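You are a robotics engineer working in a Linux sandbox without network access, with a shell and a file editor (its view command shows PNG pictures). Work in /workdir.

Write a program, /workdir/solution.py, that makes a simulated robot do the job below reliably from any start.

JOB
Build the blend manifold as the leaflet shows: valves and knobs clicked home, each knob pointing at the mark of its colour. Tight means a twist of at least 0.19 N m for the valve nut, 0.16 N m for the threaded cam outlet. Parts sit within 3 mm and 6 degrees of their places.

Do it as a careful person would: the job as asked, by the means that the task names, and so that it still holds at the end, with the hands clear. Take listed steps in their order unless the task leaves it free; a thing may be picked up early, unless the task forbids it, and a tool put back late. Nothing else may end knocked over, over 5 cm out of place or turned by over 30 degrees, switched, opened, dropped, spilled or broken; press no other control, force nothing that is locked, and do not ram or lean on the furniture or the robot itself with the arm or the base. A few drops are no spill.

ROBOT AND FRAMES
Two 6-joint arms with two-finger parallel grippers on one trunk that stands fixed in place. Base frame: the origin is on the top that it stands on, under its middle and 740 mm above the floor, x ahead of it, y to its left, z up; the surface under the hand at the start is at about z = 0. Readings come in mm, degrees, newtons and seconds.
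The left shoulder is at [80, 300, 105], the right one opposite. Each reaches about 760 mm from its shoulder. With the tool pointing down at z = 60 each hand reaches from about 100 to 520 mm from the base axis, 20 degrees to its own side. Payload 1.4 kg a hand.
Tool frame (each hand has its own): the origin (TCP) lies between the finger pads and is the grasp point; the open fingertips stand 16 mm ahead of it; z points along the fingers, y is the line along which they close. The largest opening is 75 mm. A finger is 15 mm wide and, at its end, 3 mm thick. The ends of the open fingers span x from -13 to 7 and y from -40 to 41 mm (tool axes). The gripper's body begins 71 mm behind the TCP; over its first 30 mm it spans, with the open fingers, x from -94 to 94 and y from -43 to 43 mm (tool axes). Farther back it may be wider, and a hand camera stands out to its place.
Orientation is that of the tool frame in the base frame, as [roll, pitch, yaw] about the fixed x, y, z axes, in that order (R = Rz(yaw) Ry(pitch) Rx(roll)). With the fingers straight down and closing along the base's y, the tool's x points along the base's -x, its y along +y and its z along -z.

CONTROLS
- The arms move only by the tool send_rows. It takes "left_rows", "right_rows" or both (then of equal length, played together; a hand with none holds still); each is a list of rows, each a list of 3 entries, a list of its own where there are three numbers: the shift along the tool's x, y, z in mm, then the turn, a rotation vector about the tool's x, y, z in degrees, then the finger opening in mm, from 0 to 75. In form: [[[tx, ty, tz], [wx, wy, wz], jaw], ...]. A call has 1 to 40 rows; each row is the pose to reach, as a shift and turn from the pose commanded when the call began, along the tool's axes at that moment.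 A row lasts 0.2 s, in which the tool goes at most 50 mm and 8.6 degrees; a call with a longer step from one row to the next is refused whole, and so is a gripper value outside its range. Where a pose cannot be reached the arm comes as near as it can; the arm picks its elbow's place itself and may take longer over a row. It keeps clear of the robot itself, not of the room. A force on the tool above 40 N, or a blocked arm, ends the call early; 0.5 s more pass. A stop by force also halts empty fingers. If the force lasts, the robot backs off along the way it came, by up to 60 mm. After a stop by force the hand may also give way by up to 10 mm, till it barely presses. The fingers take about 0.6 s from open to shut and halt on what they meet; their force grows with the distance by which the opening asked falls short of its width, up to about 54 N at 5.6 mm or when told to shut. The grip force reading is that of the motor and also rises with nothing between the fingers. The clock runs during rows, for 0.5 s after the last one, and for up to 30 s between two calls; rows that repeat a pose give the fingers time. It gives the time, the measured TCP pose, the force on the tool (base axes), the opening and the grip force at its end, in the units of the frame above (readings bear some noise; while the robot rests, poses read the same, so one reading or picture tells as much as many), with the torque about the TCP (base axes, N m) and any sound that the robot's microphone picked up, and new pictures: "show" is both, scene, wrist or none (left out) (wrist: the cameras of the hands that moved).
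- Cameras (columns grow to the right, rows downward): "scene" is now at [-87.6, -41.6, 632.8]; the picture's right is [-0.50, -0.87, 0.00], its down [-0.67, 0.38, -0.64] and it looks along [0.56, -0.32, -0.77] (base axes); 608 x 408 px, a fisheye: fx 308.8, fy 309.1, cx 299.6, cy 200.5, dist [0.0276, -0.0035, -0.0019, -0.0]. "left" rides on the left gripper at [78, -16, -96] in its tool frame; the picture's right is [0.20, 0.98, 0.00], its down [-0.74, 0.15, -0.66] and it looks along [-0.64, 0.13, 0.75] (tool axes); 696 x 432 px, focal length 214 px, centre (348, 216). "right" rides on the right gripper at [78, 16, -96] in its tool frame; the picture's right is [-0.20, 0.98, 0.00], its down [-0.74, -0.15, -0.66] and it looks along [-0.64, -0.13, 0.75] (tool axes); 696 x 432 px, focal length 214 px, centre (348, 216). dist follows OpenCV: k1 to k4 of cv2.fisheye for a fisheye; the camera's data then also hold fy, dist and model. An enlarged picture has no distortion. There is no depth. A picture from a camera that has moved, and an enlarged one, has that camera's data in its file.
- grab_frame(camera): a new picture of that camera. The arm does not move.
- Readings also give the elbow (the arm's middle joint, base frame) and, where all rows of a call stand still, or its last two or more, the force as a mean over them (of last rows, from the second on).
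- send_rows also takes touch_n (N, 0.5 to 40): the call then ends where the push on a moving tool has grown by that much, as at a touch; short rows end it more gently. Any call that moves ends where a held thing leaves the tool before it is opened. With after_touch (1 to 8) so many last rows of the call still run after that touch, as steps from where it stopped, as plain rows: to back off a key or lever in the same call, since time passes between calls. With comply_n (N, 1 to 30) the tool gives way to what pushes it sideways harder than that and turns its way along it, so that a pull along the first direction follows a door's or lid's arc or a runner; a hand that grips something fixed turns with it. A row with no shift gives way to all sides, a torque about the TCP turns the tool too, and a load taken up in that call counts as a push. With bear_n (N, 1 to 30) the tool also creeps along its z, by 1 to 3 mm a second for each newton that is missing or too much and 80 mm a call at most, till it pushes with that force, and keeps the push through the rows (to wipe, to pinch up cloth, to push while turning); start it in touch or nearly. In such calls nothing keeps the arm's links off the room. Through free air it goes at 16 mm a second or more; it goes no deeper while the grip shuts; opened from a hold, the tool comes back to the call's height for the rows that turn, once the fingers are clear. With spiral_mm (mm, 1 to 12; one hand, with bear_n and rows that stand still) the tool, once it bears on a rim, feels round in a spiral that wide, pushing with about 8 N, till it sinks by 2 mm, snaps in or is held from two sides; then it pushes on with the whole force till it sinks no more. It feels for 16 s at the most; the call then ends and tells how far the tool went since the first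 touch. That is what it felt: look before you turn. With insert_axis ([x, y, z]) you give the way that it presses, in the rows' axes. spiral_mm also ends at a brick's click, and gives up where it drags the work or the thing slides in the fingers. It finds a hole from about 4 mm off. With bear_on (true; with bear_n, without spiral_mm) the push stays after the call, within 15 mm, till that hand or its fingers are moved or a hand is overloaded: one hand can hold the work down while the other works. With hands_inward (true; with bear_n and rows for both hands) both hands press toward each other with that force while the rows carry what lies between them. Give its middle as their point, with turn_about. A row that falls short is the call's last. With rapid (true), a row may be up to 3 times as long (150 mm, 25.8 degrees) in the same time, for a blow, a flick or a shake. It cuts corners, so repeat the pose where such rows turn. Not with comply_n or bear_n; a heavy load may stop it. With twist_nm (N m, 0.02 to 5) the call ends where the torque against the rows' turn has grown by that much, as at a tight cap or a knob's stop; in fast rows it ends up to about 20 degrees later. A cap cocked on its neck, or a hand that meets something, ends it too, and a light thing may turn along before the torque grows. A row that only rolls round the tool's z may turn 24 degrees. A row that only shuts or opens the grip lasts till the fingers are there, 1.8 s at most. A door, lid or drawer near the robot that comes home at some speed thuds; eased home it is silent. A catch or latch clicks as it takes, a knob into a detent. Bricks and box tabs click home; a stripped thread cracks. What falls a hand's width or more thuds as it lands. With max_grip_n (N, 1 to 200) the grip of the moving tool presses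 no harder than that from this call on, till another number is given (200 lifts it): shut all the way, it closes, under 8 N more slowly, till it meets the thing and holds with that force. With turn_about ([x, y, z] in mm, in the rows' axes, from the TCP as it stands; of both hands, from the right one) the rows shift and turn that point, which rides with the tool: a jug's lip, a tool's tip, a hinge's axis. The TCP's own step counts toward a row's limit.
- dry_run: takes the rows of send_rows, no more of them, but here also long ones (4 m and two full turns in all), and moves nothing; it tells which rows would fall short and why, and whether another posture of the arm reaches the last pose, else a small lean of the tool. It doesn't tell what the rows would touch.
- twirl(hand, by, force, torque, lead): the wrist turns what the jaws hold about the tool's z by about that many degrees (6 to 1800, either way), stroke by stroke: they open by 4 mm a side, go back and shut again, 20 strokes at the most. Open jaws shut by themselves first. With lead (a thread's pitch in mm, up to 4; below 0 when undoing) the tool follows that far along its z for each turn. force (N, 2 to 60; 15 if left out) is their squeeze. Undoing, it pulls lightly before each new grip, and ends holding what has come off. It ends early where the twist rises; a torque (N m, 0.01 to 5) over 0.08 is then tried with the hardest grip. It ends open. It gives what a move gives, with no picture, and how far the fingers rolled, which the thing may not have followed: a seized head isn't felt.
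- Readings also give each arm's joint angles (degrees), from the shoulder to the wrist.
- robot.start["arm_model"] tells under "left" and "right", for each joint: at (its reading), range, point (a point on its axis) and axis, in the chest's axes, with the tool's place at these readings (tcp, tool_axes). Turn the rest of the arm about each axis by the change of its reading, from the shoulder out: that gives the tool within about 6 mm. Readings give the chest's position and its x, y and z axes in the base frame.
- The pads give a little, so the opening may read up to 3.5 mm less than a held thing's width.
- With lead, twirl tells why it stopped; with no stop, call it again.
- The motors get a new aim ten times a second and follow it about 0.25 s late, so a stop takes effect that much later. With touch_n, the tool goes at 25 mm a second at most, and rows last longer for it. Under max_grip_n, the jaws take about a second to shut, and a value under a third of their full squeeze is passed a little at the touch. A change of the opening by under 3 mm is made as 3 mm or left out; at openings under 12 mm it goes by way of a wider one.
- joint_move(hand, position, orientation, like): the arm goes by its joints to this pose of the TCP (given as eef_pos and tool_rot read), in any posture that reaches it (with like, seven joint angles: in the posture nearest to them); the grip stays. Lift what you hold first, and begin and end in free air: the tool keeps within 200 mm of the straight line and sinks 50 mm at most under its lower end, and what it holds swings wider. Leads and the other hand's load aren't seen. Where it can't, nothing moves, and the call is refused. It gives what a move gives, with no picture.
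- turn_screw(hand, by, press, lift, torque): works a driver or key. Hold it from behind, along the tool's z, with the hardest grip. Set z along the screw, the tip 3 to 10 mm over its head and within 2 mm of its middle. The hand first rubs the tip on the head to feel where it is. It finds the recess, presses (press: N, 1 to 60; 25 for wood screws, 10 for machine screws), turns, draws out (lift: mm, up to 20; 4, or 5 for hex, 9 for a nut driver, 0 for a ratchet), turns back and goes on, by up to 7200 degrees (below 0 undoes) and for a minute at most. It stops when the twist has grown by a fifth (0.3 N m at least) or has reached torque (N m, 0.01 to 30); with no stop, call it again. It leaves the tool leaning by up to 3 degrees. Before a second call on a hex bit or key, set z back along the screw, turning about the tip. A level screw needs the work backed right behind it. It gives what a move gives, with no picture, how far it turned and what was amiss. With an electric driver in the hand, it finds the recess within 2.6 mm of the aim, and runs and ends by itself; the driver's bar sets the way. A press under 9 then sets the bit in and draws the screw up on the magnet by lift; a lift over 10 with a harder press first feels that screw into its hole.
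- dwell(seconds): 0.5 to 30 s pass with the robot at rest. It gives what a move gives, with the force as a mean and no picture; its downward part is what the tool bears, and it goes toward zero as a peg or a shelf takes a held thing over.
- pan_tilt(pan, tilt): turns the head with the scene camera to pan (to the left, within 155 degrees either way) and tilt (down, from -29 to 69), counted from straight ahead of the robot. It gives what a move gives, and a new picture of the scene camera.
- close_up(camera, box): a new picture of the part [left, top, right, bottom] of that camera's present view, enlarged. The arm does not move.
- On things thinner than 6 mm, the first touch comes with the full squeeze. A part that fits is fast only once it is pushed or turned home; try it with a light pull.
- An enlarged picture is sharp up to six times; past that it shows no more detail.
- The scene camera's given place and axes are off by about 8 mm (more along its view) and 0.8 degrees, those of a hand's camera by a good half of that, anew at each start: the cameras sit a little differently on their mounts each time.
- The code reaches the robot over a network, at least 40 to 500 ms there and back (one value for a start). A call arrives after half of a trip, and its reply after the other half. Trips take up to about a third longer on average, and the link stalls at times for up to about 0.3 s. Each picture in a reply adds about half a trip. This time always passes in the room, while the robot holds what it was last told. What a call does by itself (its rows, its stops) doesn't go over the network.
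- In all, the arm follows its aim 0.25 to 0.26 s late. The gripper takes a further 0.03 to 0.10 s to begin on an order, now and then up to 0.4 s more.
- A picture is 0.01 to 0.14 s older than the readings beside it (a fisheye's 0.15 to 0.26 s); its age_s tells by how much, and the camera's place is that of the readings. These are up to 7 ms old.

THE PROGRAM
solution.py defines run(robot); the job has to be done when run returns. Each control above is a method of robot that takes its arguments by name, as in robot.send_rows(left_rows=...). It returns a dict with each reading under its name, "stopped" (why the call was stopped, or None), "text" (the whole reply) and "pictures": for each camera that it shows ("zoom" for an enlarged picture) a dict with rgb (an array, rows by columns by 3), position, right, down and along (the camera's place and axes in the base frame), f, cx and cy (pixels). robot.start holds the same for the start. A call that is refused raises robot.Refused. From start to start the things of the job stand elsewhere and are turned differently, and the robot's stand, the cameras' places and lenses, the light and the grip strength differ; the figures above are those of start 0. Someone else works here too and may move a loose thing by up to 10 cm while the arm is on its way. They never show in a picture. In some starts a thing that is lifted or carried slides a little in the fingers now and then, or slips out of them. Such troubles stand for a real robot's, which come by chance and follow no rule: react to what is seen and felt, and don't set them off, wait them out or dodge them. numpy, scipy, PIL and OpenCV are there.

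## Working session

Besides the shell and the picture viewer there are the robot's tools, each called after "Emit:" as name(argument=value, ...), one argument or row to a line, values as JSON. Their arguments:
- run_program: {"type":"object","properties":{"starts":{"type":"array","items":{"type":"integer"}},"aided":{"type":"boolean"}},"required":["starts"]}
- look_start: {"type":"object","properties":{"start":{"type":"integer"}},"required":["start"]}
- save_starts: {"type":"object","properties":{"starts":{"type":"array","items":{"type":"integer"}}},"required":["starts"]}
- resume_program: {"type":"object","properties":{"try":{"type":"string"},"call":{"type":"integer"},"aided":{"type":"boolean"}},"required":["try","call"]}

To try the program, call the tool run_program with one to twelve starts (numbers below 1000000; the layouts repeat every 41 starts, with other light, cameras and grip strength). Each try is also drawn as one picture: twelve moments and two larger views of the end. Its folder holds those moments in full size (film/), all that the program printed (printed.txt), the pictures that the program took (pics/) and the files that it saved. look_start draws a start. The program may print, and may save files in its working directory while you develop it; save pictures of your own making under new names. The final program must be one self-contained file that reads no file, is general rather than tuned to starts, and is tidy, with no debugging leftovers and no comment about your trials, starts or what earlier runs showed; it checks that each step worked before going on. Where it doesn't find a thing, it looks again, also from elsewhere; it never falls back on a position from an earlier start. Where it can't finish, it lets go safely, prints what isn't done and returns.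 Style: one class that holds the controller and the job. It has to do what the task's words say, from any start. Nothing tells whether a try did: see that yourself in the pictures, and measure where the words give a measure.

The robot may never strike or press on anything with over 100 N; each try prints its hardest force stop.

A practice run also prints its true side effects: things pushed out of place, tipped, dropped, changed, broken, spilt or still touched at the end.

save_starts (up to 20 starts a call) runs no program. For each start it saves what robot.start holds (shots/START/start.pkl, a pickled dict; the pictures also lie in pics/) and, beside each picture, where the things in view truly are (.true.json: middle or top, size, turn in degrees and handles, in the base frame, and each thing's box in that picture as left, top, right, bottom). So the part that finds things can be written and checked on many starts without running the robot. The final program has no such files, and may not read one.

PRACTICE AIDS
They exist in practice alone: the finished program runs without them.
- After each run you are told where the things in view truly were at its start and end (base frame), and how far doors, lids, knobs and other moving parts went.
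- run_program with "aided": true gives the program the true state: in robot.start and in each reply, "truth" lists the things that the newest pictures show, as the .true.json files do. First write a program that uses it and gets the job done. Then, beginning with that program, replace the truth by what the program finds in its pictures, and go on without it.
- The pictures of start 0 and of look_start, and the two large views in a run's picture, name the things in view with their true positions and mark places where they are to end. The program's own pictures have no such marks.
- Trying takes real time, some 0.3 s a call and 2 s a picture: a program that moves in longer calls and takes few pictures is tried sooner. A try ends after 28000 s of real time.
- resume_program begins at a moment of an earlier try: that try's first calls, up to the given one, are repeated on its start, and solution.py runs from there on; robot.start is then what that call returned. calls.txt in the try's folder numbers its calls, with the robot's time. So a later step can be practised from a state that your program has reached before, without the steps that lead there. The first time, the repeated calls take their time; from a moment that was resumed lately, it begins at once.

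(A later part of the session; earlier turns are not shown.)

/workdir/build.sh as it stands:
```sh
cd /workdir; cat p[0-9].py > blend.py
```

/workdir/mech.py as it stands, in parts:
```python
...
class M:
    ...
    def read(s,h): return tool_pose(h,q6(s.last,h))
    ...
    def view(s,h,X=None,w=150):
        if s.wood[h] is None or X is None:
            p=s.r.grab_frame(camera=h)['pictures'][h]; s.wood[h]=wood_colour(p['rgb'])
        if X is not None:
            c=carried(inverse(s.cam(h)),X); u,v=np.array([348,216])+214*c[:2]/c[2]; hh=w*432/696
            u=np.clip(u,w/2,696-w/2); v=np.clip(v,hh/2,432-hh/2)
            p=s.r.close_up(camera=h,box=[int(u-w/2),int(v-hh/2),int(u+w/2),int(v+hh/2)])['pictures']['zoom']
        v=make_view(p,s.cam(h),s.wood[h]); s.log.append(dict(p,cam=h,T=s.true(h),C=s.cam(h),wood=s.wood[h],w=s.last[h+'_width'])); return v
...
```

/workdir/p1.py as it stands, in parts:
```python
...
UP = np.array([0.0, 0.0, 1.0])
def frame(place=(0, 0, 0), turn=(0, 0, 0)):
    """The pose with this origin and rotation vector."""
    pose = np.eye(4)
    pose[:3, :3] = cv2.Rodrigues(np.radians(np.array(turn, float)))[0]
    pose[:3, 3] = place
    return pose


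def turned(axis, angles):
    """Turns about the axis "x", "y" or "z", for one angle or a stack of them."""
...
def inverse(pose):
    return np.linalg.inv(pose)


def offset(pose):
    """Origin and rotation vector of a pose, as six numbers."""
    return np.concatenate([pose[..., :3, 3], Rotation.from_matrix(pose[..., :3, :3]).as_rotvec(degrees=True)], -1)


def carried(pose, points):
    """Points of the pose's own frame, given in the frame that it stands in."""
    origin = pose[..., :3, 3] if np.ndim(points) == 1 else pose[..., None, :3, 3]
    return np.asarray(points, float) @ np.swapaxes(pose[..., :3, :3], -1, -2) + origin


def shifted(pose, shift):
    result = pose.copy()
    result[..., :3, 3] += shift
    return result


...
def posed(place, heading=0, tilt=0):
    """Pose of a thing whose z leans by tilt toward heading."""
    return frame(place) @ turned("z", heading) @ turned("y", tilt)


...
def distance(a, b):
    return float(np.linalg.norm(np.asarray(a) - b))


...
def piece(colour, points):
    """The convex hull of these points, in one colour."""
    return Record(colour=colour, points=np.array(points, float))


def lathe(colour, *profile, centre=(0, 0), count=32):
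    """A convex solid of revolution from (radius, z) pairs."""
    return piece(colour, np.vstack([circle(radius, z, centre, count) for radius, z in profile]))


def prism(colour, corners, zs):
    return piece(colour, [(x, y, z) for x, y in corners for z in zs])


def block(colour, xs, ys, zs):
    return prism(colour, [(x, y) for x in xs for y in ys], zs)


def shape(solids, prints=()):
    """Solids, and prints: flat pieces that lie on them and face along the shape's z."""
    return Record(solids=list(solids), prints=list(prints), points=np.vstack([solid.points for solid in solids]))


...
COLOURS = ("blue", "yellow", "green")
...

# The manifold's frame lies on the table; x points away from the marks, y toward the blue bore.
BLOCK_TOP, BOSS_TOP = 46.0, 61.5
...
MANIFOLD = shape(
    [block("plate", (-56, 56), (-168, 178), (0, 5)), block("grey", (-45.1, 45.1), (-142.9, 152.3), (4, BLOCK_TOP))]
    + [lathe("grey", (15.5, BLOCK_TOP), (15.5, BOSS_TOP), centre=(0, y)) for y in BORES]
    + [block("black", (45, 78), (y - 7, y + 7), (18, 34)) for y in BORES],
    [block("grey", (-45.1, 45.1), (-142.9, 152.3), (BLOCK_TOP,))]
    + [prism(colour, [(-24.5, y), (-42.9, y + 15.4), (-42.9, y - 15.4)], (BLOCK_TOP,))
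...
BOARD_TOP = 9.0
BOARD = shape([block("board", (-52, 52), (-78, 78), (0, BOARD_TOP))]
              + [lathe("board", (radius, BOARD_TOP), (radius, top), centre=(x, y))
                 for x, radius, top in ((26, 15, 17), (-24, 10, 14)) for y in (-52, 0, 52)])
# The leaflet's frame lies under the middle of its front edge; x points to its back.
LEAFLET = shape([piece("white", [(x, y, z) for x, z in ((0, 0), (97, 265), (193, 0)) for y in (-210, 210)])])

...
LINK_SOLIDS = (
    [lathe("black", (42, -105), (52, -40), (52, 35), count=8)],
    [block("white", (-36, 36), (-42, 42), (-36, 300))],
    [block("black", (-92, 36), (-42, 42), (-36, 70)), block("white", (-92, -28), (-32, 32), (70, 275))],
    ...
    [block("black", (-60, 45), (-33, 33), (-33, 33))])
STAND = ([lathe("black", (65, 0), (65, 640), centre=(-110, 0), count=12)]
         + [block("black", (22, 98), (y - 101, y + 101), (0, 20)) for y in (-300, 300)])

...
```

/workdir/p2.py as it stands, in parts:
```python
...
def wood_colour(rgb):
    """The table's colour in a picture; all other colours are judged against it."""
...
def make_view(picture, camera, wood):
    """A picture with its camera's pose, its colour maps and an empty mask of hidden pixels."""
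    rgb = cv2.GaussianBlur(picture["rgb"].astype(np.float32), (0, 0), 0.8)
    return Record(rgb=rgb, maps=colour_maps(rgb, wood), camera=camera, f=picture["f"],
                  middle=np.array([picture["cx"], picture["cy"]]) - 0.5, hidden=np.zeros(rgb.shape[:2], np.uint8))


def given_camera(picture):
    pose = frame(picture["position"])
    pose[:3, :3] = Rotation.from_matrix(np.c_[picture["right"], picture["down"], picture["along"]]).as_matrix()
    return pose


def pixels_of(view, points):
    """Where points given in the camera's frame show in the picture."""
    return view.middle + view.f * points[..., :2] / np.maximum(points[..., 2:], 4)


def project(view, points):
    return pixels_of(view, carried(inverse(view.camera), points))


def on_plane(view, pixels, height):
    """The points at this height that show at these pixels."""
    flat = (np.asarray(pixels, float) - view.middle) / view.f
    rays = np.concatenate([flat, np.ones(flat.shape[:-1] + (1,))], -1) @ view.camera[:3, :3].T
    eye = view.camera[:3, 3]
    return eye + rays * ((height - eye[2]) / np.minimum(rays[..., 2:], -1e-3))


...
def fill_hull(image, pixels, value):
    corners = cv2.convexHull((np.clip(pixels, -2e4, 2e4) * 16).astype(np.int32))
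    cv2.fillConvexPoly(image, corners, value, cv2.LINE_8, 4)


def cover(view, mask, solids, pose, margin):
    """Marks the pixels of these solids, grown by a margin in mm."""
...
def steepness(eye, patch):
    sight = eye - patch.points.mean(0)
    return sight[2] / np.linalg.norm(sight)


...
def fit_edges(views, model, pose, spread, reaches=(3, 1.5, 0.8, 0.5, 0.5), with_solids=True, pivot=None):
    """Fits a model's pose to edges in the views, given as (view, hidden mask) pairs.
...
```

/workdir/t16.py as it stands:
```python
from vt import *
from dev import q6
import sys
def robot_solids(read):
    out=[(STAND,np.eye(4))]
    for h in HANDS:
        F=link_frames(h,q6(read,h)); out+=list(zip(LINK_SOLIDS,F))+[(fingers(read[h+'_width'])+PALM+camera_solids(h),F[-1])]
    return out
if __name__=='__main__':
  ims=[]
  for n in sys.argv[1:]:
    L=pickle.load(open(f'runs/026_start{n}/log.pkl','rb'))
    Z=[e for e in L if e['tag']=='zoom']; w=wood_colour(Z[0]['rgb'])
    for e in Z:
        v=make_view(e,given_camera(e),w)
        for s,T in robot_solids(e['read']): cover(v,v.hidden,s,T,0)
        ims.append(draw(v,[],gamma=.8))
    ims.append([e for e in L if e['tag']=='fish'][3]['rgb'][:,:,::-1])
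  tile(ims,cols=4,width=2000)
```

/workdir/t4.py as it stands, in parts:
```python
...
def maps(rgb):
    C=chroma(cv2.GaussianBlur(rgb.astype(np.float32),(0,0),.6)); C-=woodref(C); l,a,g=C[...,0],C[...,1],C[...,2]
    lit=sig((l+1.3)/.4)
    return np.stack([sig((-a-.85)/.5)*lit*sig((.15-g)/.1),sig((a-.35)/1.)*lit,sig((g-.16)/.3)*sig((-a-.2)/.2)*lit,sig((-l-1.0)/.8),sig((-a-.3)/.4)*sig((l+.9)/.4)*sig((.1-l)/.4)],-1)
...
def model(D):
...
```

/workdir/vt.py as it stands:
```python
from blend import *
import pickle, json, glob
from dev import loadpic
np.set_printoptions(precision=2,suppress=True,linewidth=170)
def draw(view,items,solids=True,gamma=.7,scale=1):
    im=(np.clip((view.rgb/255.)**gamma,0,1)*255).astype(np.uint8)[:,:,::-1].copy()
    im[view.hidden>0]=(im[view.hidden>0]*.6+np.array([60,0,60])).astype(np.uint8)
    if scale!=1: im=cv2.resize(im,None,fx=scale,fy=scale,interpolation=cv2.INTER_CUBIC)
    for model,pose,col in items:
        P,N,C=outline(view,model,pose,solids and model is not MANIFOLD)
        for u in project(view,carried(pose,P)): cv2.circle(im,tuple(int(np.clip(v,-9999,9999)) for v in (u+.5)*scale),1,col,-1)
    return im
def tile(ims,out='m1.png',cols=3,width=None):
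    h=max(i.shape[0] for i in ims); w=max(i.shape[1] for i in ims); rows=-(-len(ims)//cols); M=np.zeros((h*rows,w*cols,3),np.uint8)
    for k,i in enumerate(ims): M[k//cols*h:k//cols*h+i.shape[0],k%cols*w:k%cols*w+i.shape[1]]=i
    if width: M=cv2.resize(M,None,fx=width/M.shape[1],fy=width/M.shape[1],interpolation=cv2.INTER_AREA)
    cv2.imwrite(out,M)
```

View /workdir/m1.png

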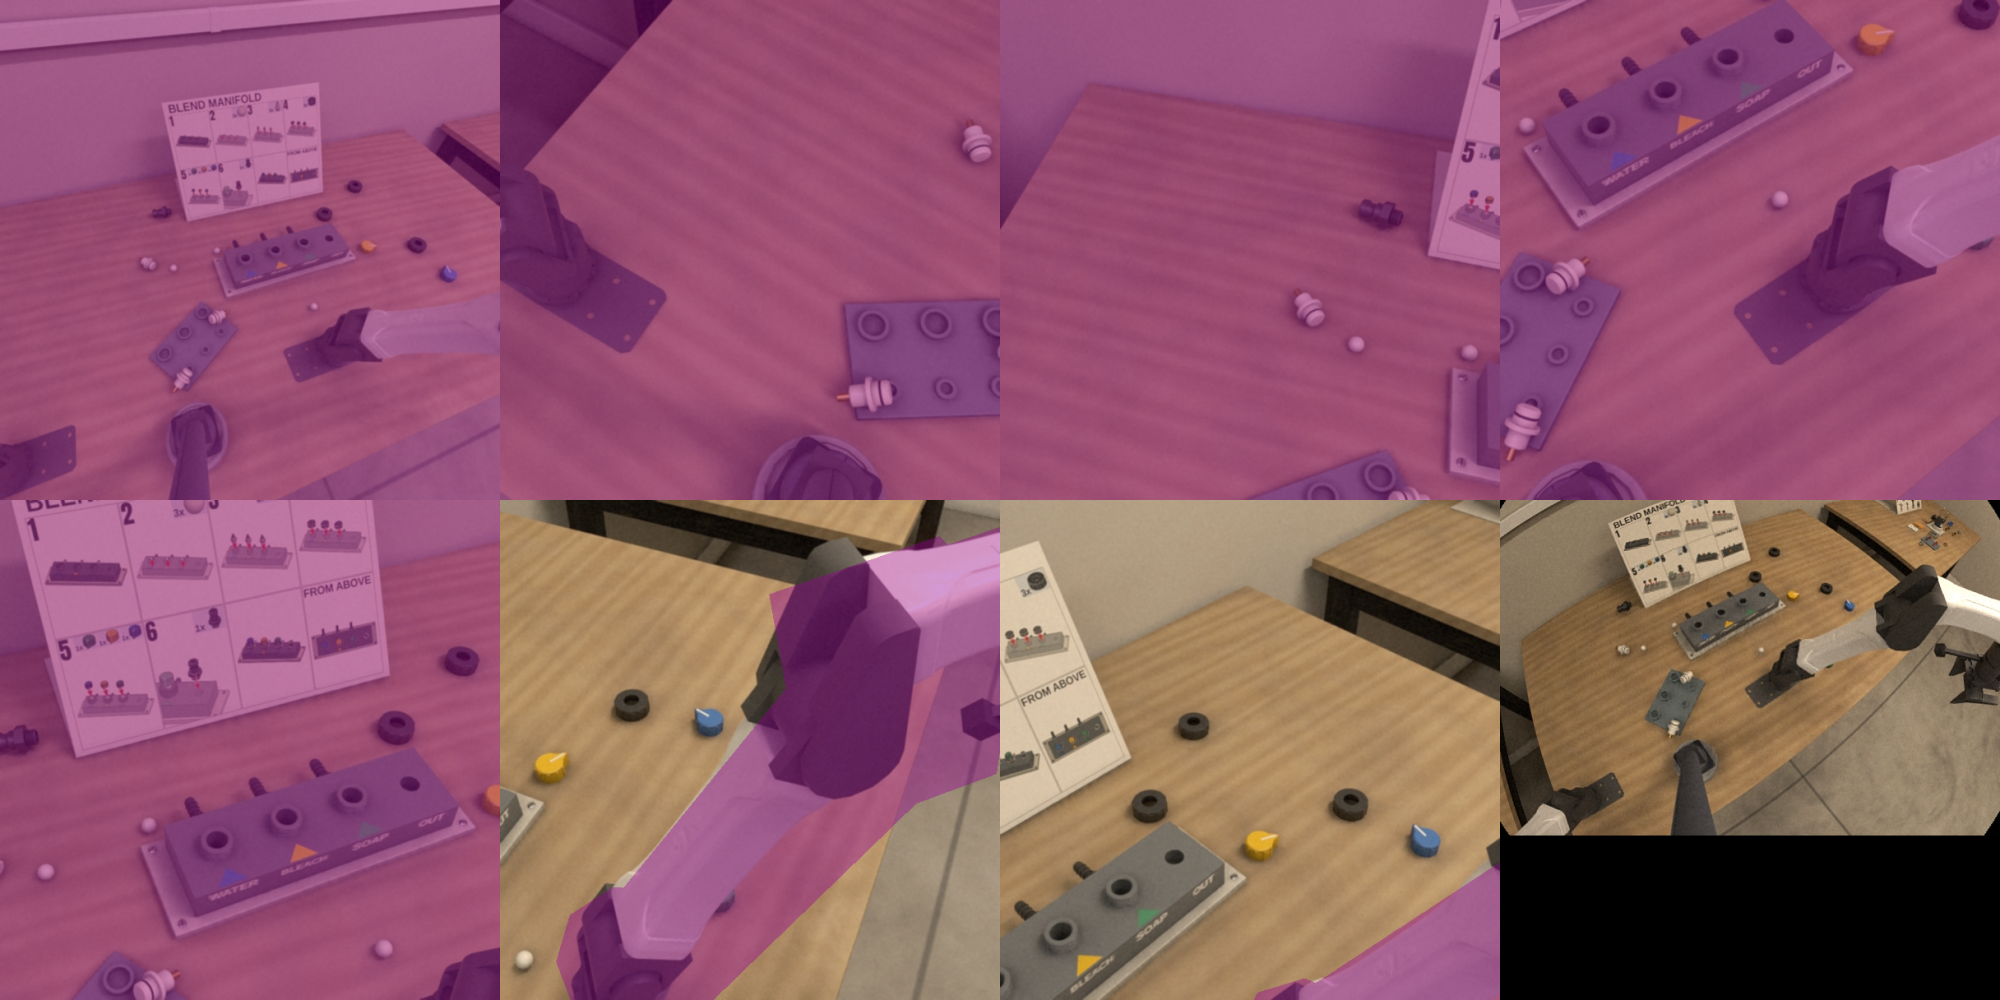

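```bash
cd /workdir && cat > t17.py <<'E'
from t16 import *
L=pickle.load(open(f'runs/026_start22/log.pkl','rb'))
Z=[e for e in L if e['tag']=='zoom']; w=wood_colour(Z[0]['rgb'])
V=[make_view(e,given_camera(e),w) for e in Z]; k=608/500
print('plate L',on_plane(V[1],np.array([(666-500,297),(630-500,353),(585-500,243)])*k,2))
print('plate R',on_plane(V[3],np.array([(1733-1500,312),(1777-1500,363)])*k,2))
print('foot',on_plane(V[0],np.array([(166,437),(227,437),(196,404),(196,472)])*k,10),on_plane(V[1],np.array([(755-500,490),(882-500,490),(818-500,437)])*k,10))
for z in (100,200,250): print(z,on_plane(V[0],np.array([(177,498),(208,498)])*k,z))
print(L[-1]['read']['right_joint angles'],L[-1]['read']['right_elbow'])
ims=[]
for n in (22,4):
  L=pickle.load(open(f'runs/026_start{n}/log.pkl','rb'))
  Z=[e for e in L if e['tag']=='zoom']; w=wood_colour(Z[0]['rgb'])
  for e in (Z[1],Z[3],Z[5]):
    v=make_view(e,given_camera(e),w); im=draw(v,[],gamma=.6)
    for s,T in robot_solids(e['read'])[1:]:
        for p in s:
            P=carried(inverse(v.camera)@T,p.points)
            if P[:,2].min()>20: cv2.polylines(im,[cv2.convexHull(pixels_of(v,P).astype(np.int32))],True,(0,255,0))
    ims.append(im)
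tile(ims,cols=3,width=1700)
E
python t17.py
```

```text
plate L [[ 86.75 227.19   2.  ]
 [ 25.3  224.48   2.  ]
 [ 93.07 325.02   2.  ]]
plate R [[ 111.07 -187.95    2.  ]
 [  48.23 -191.5     2.  ]]
foot [[ 33.45  71.88  10.  ]
 [ -1.12 -28.05  10.  ]
 [ 66.89  10.48  10.  ]
 [-30.99  34.26  10.  ]] [[-18.29  69.68  10.  ]
 [ 34.69 -17.68  10.  ]
 [ 45.09  46.32  10.  ]]
100 [[-57.2   56.02 100.  ]
 [-70.76  16.81 100.  ]]
200 [[-61.76  40.38 200.  ]
 [-72.78   8.54 200.  ]]
250 [[-64.05  32.56 250.  ]
 [-73.79   4.4  250.  ]]
[-140.1, 35.8, 0.0, 43.7, 80.8, 89.9, 0.0] [-73.9, -412.3, 319.2]
```

View /workdir/m1.png

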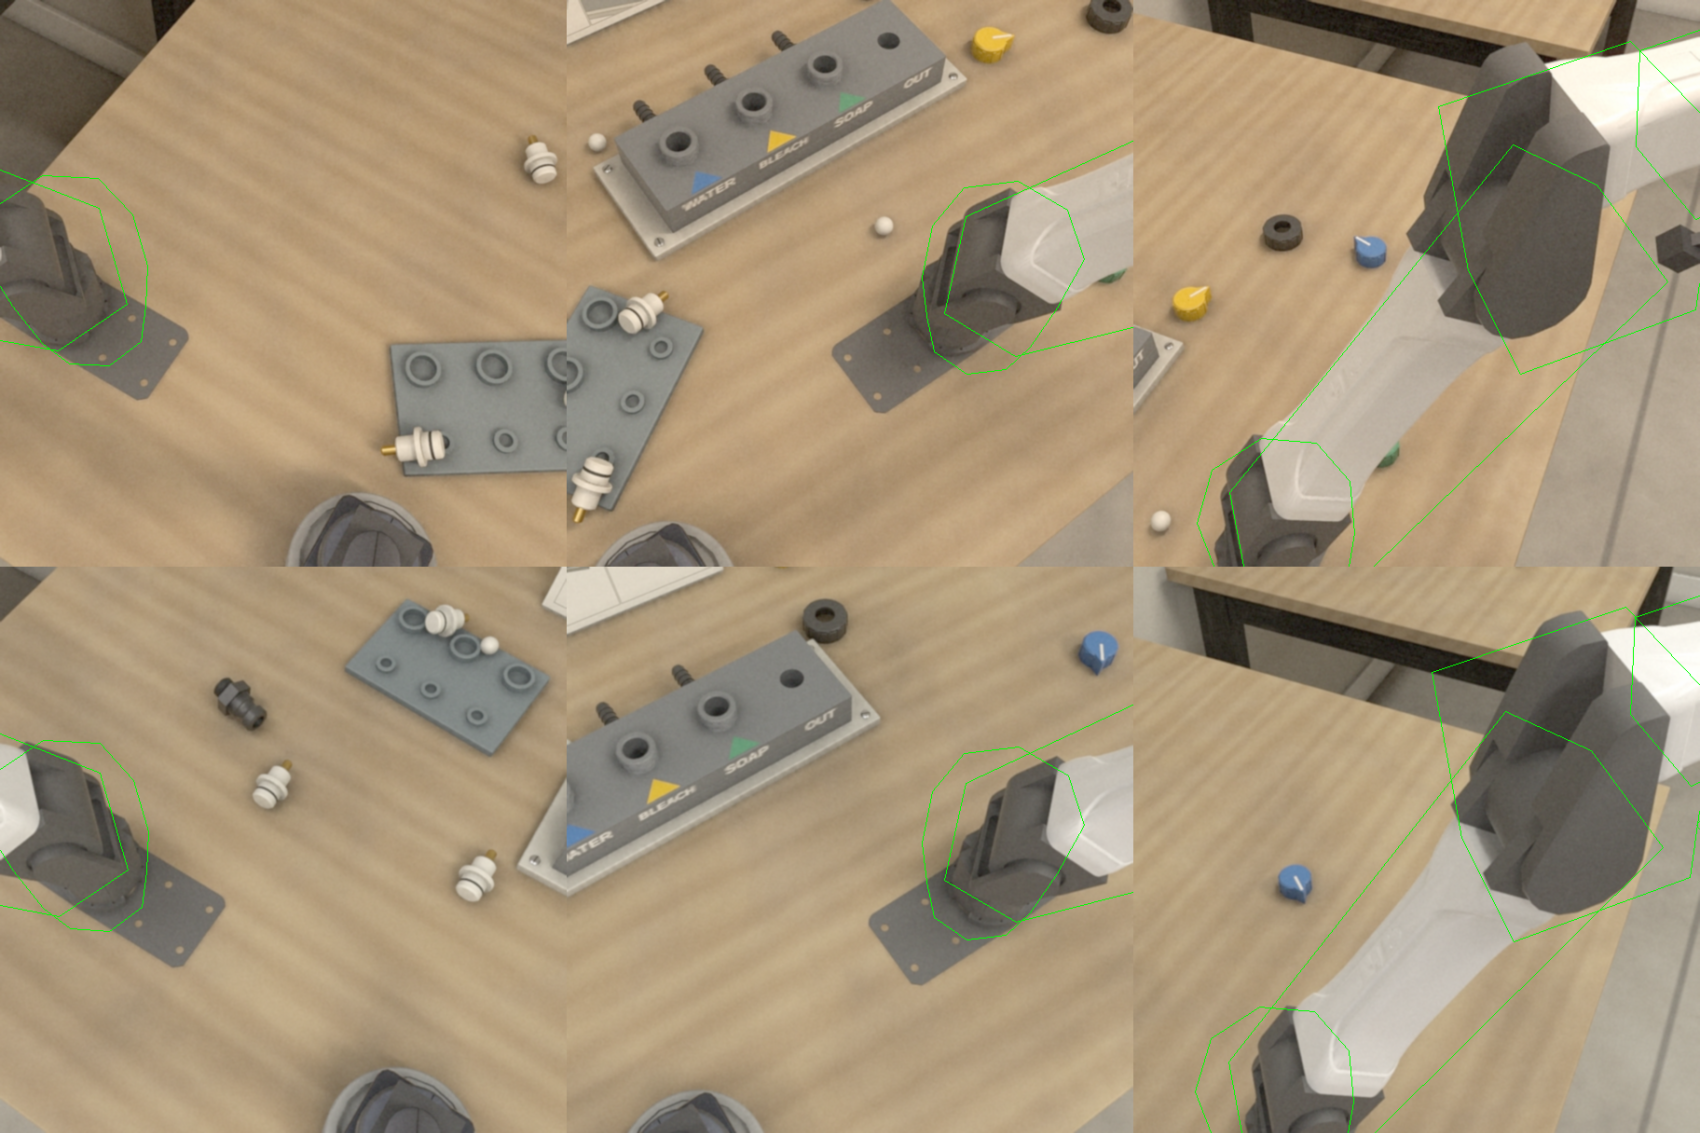

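```bash
cd /workdir && python - <<'E'
s=open('p1.py').read()
s=s.replace('''STAND = ([lathe("black", (65, 0), (65, 640), centre=(-110, 0), count=12)]
         + [block("black", (22, 98), (y - 101, y + 101), (0, 20)) for y in (-300, 300)])''','''STAND = [lathe("black", (54, 0), (54, 46)), lathe("black", (36, 46), (36, 100)),
         block("black", (-150, 10), (-30, 30), (100, 480)),
         *(block("black", (22, 98), (y - 101, y + 101), (0, 5)) for y in (-300, 300))]''')
s=s.replace('''[lathe("black", (42, -105), (52, -40), (52, 35), count=8)],
    [block("white", (-36, 36), (-42, 42), (-36, 300))],''','''[lathe("black", (40, -105), (44, -40), (44, 30), count=8)],
    [block("white", (-33, 33), (-36, 36), (-33, 297))],''')
open('p1.py','w').write(s)
E
sh build.sh; cat > t18.py <<'E'
from t16 import *
ims=[]
for n in (22,4,15):
  L=pickle.load(open(f'runs/026_start{n}/log.pkl','rb'))
  Z=[e for e in L if e['tag']=='zoom']; w=wood_colour(Z[0]['rgb'])
  for e in (Z[0],Z[3]):
    v=make_view(e,given_camera(e),w); m=v.maps
    ims.append(draw(v,[],gamma=.8))
    ims.append((np.dstack([np.maximum(m['white'],m['board']),np.maximum(m['white'],m['grey']*.6),np.maximum(m['white'],m['black'])])*255).astype(np.uint8))
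tile(ims,cols=4,width=1900)
E
python t18.py
```

```text
(no output)
```

View /workdir/m1.png

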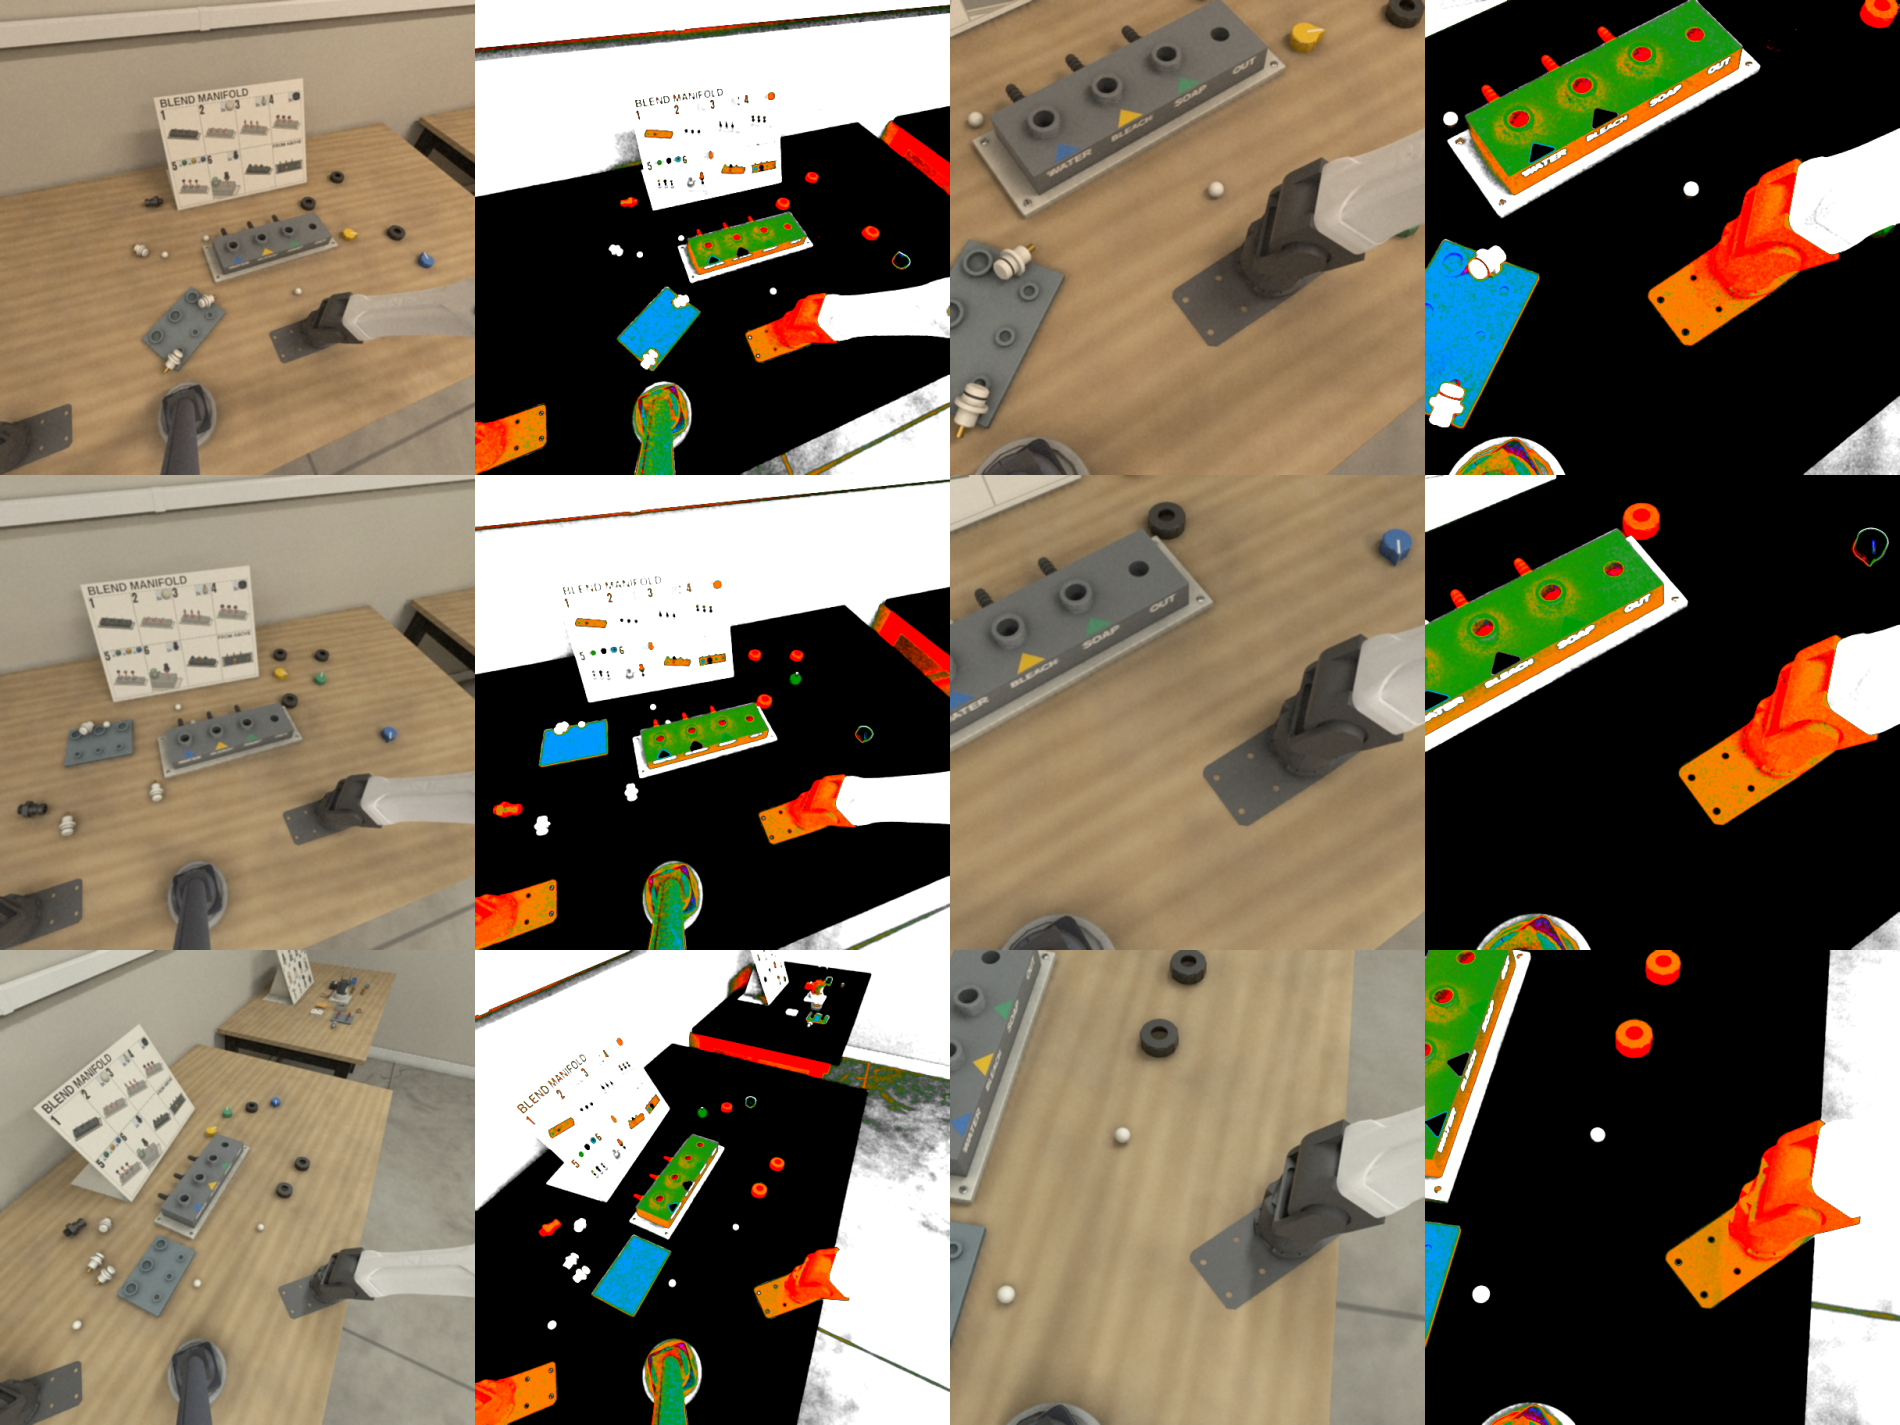

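```bash
cd /workdir && python - <<'E'
s=open('p1.py').read()
s=s.replace('block("plate", (-56, 56)','block("white", (-56, 56)')
s=s.replace('''LEAFLET = shape([piece("white", [(x, y, z) for x, z in ((0, 0), (97, 265), (193, 0)) for y in (-210, 210)])])''',
'''LEAFLET = shape([piece("white", [(x, y, z) for x, z in ((0, 0), (97, 265), (193, 0)) for y in (-210, 210)])],
                [block("wood", (-45, 0), (-230, 230), (0,))])''')
s=s.replace('''# The manifold's frame lies''','''# How a part can rest on a level top: the tilt of its axis and the height of its middle.
RESTS = {"ball": ((0, 8),), "valve": ((90, 14), (110, 11.5), (72, 12), (0, 22.5)), "outlet": ((96, 14), (0, 25)),
         "nut": ((0, 9), (180, 9), (90, 20.7)), **{colour: ((0, 9.5), (180, 9.5), (90, 15.3)) for colour in COLOURS}}
KINDS_OF_COLOUR = {"white": ("ball", "valve"), "black": ("nut", "outlet"), **{colour: (colour,) for colour in COLOURS}}

# The manifold's frame lies''')
open('p1.py','w').write(s)
E
cat > p3.py <<'E'


def is_facing(view, patch, pose):
    return steepness(carried(inverse(pose), view.camera[:3, 3]), patch) > (0.7 if patch.colour == "hole" else 0.2)


def slide_match(view, hidden, model, poses, grain, reach):
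    """Slides the model, in each of these poses, over the picture and gives the best place.

    All poses share one place; grain is the step and reach the range, in mm. The gain is the area that
    looks as it should, less the area that does not.
    """
    place = poses[0][:3, 3]
    sight = carried(inverse(view.camera), place)
    axis = np.cross(UP, sight) + 1e-9
    turn = frame(turn=axis / np.linalg.norm(axis) * np.degrees(np.arctan2(np.linalg.norm(axis), sight[2])))
    local = Record(camera=view.camera @ turn, f=np.linalg.norm(sight) / grain, middle=np.zeros(2))
    half = int(min(abs(project(local, carried(np.array(poses), model.points))).max() + 3, 150))
    slack = int(reach / grain)
    local.middle += half
    columns, rows = np.meshgrid(*[np.arange(-half - slack, half + slack + 1)] * 2)
    grid = pixels_of(view, carried(turn, np.dstack([columns, rows, np.full(rows.shape, local.f)]))).astype(np.float32)
    shown = cv2.remap((hidden == 0).astype(np.float32), grid, None, cv2.INTER_NEAREST)
    colours = sorted({item.colour for item in model.solids + model.prints} - {"any"})
    gains = [(cv2.remap(view.maps[colour], grid, None, cv2.INTER_LINEAR) - 0.45) * shown for colour in colours]
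    best = Record(gain=-np.inf)
    for pose in poses:
        labels = np.zeros((2 * half + 1,) * 2, np.uint8)
        solids = sorted(model.solids, key=lambda solid: -distance(carried(pose, solid.points.mean(0)), view.camera[:3, 3]))
        for item in solids + [patch for patch in model.prints if is_facing(view, patch, pose)]:
            label = colours.index(item.colour) + 1 if item.colour in colours else 0
            fill_hull(labels, project(local, carried(pose, item.points)), label)
        scores = sum(cv2.matchTemplate(gain, (labels == number + 1).astype(np.float32), cv2.TM_CCORR)
                     for number, gain in enumerate(gains))
        row, column = np.unravel_index(np.argmax(scores), scores.shape)
        if scores[row, column] * grain ** 2 > best.gain:
            moved = on_plane(local, local.middle + (column - slack, row - slack), place[2])
            seen = shown[row:row + len(labels), column:column + len(labels)][labels > 0].sum()
            best = Record(gain=scores[row, column] * grain ** 2, pose=shifted(pose, moved - place),
                          likeness=0.45 + scores[row, column] / (seen + 1), seen=seen / (labels > 0).sum())
    return best


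def largest_blob(view, mask, height):
    """The largest patch of a mask: its pixels, where it lies at this height, and its area in square mm."""
    count, labels, stats, centres = cv2.connectedComponentsWithStats(mask.astype(np.uint8))
    if count < 2:
        return None, None, 0
    places = on_plane(view, centres[1:], height)
    local = carried(inverse(view.camera), places)
    areas = stats[1:, 4] * (local[:, 2] / view.f) ** 2 * local[:, 2] / np.linalg.norm(local, axis=1)
    largest = np.argmax(areas)
    return labels == largest + 1, places[largest], areas[largest]


def find_flat(view, hidden, model, mask, height):
    """Pose of the manifold or the board, sought around the largest patch of the mask."""
    _, place, area = largest_blob(view, cv2.morphologyEx(np.uint8(mask & (hidden == 0)), cv2.MORPH_OPEN, np.ones((3, 3))), height)
    if area < 2500:
        return None
    match = slide_match(view, hidden, model, posed((*place[:2], 0), np.arange(0, 360, 5)), 3, 75)
    return match.pose if match.likeness > 0.65 else None


def resting_poses(kind, place, level, rests):
    headings = np.arange(0, 360, 15)
    return np.concatenate([posed((*place[:2], level + height), headings if tilt % 180 or kind in COLOURS else [0], tilt)
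                           for tilt, height in rests])
E
sh build.sh; cat > t19.py <<'E'
from t16 import *
from t12 import wire
import time
ims=[]
for n in (0,2,4,15,16,22,24,25):
    L=pickle.load(open(f'runs/026_start{n}/log.pkl','rb'))
    Z=[e for e in L if e['tag']=='zoom']; w=wood_colour(Z[0]['rgb']); e=Z[0]
    v=make_view(e,given_camera(e),w); m=v.maps; t=time.time()
    for s,T in robot_solids(e['read']): cover(v,v.hidden,s,T,20)
    M=find_flat(v,v.hidden,MANIFOLD,(m['grey']>.6)&(m['board']<.5)&(m['white']<.5),BLOCK_TOP)
    f=fit_edges([(v,v.hidden)],MANIFOLD,M,(10,10,10,1,1,4),(8,6,4,3,1.5,.8,.5,.5),False)
    B=find_flat(v,v.hidden,BOARD,m['board']>.5,BOARD_TOP)
    fb=fit_edges([(v,v.hidden)],shape(BOARD.solids[:1]),B,(10,10,1,.1,.1,4),(6,4,3,1.5,.8,.5,.5))
    h=v.hidden.copy(); cover(v,h,MANIFOLD.solids,f.pose,5)
    lf=f.pose@frame((195,0,0))
    for reach,yaws in((150,np.arange(-24,25,4)),(30,np.arange(-4,5,1))):
        r=slide_match(v,h,LEAFLET,lf@turned('z',yaws),5,reach); lf=r.pose
    print(n,offset(M).round(0),round(f.support,2),offset(f.pose).round(1),'B',round(fb.support,2),offset(fb.pose).round(0),'L',round(r.likeness,2),offset(lf@frame((96,0,0))).round(0),round(time.time()-t,1))
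    im=draw(v,[(MANIFOLD,f.pose,(0,0,255)),(BOARD,fb.pose,(0,0,255)),(LEAFLET,lf,(255,0,0))]); ims.append(im)
tile(ims,cols=4,width=2000)
E
python t19.py
```

```text
Traceback (most recent call last):
  File "/workdir/t19.py", line 13, in <module>
    fb=fit_edges([(v,v.hidden)],shape(BOARD.solids[:1]),B,(10,10,1,.1,.1,4),(6,4,3,1.5,.8,.5,.5))
  File "/workdir/blend.py", line 463, in fit_edges
    pivot = pose[:3, 3] if pivot is None else pivot
            ~~~~^^^^^^^
TypeError: 'NoneType' object is not subscriptable
```

View /workdir/m1.png

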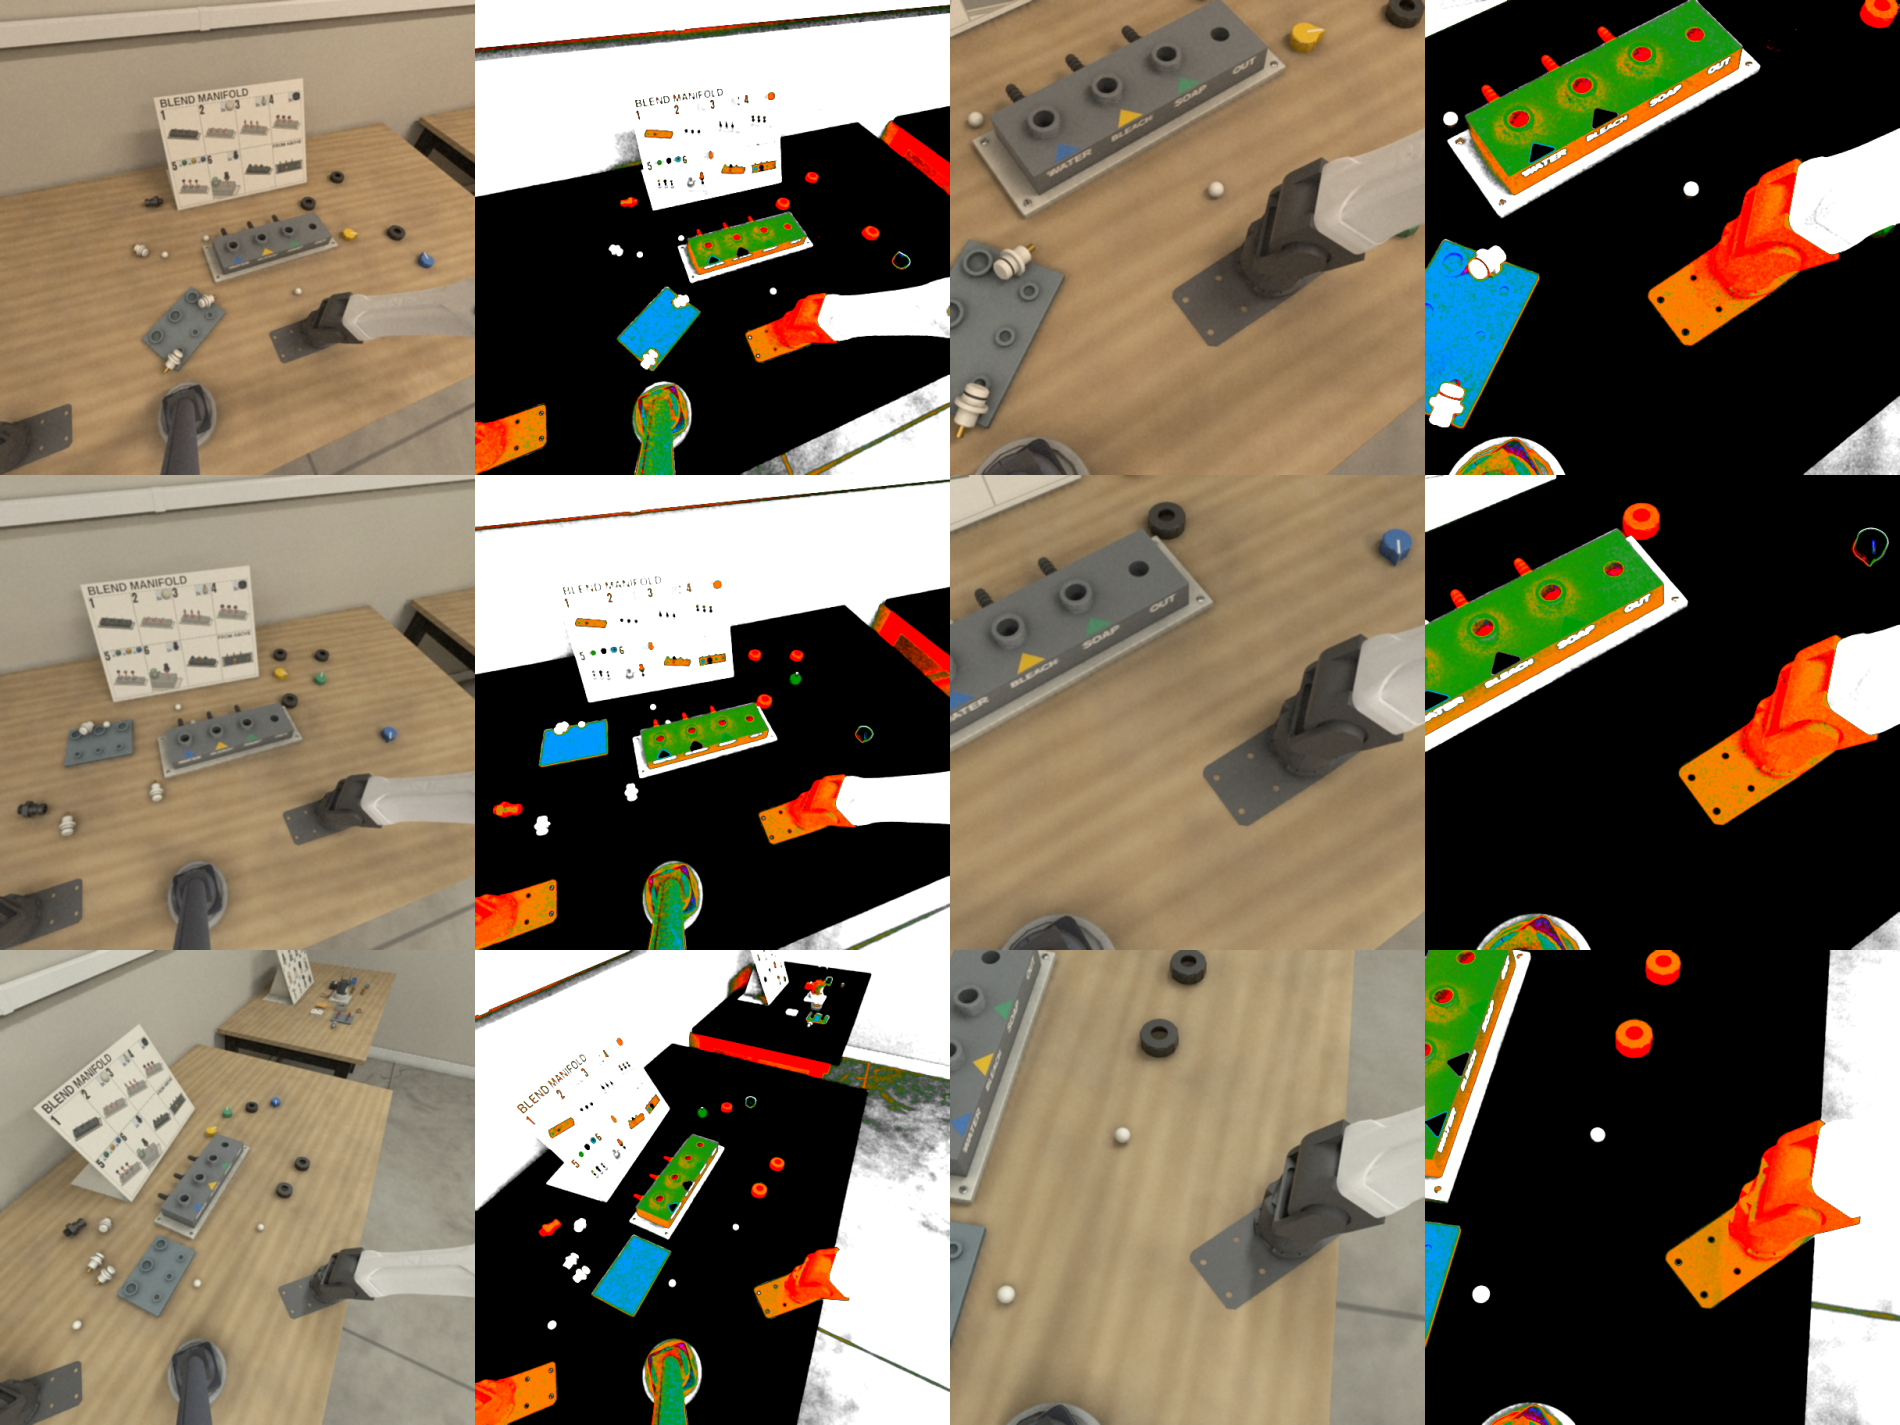

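```bash
cd /workdir && cat > p4.py <<'E'


# ---------------------------------------------------------------- room to move

CELL, CORNER, GRID = 2.0, np.array([-400.0, -1150.0]), (800, 1050)


def cells_of(points):
    """Row and column of the plan of the table under each point."""
    return np.clip((points[..., :2] - CORNER) / CELL + 0.5, 0, np.array(GRID) - 1).astype(int)


def plan_points():
    rows, columns = np.indices(GRID, np.float32)
    return np.dstack([rows * CELL + CORNER[0], columns * CELL + CORNER[1], np.zeros(GRID)]).astype(np.float32)


def table_outline(views):
    """The table's top as a flat piece: the hull of the largest stretch of wood in these views."""
    points, wood = plan_points(), np.zeros(GRID, np.uint8)
    for view in views:
        wood |= cv2.remap(view.maps["wood"], project(view, points).astype(np.float32), None, cv2.INTER_LINEAR) > 0.7
    _, labels, stats, _ = cv2.connectedComponentsWithStats(cv2.erode(wood, np.ones((5, 5))))
    corners = cv2.convexHull(points[labels == np.argmax(stats[1:, 4]) + 1][:, :2])[:, 0]
    return prism("wood", cv2.approxPolyDP(corners, 3, True)[:, 0], (0,))


def obstacle_map(things):
    """For each of some heights, how far every cell lies from the things that reach that high."""
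    heights = np.zeros(GRID, np.float32)
    for top, points in sorted(((float(points[:, 2].max()), points) for points in things), key=lambda entry: entry[0]):
        fill_hull(heights, (points[:, 1::-1] - CORNER[::-1]) / CELL, top)
    levels = np.array([9.5, 14.5, 20, 29, 38, 47, 62, 70, 85, 101, 160, 215, 270, 500, 900])
    tops = [heights[(heights > low) & (heights <= high)].max(initial=0) for low, high in zip(np.r_[0, levels], levels)]
    return [(top, CELL * (cv2.distanceTransform(np.uint8(heights <= low), cv2.DIST_L2, 5) - 1).clip(0))
            for low, top in zip(np.r_[0, levels], tops) if top > 0]


def room_at(obstacles, points):
    """Distance of each point from the table and the obstacles; below zero inside them."""
    cells = cells_of(points)
    index, room = cells[..., 0] * GRID[1] + cells[..., 1], points[..., 2].astype(np.float32)
    for top, distances in obstacles:
        aside, over = distances.take(index), points[..., 2].astype(np.float32) - top
        room = np.minimum(room, np.where(aside > 0, np.hypot(aside, over.clip(0)), over))
    return room
E
sh build.sh; python - <<'E'
s=open('/workdir/t19.py').read()
s=s.replace("    for s,T in robot_solids","    tab=table_outline([make_view(e,given_camera(e),w) for e in Z]); cover(v,v.hidden,[tab],np.eye(4),0); v.hidden=1-v.hidden\n    for s,T in robot_solids")
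open('/workdir/t19.py','w').write(s)
E
python t19.py
```

```text
Traceback (most recent call last):
  File "/workdir/t19.py", line 9, in <module>
    tab=table_outline([make_view(e,given_camera(e),w) for e in Z]); cover(v,v.hidden,[tab],np.eye(4),0); v.hidden=1-v.hidden
  File "/workdir/blend.py", line 588, in table_outline
    corners = cv2.convexHull(points[labels == np.argmax(stats[1:, 4]) + 1][:, :2])[:, 0]
              ~~~~~~~~~~~~~~^^^^^^^^^^^^^^^^^^^^^^^^^^^^^^^^^^^^^^^^^^^^^^^^^^^^^^
cv2.error: OpenCV(4.12.0) /io/opencv/modules/imgproc/src/convhull.cpp:143: error: (-215:Assertion failed) total >= 0 && (depth == CV_32F || depth == CV_32S) in function 'convexHull'
```

```bash
cd /workdir && sed -i 's/+ 1\]\[:, :2\])\[:, 0\]/+ 1, :2].copy())[:, 0]/' p4.py && sh build.sh && python t19.py
```

```text
Traceback (most recent call last):
  File "/workdir/t19.py", line 14, in <module>
    fb=fit_edges([(v,v.hidden)],shape(BOARD.solids[:1]),B,(10,10,1,.1,.1,4),(6,4,3,1.5,.8,.5,.5))
  File "/workdir/blend.py", line 463, in fit_edges
    pivot = pose[:3, 3] if pivot is None else pivot
            ~~~~^^^^^^^
TypeError: 'NoneType' object is not subscriptable
```

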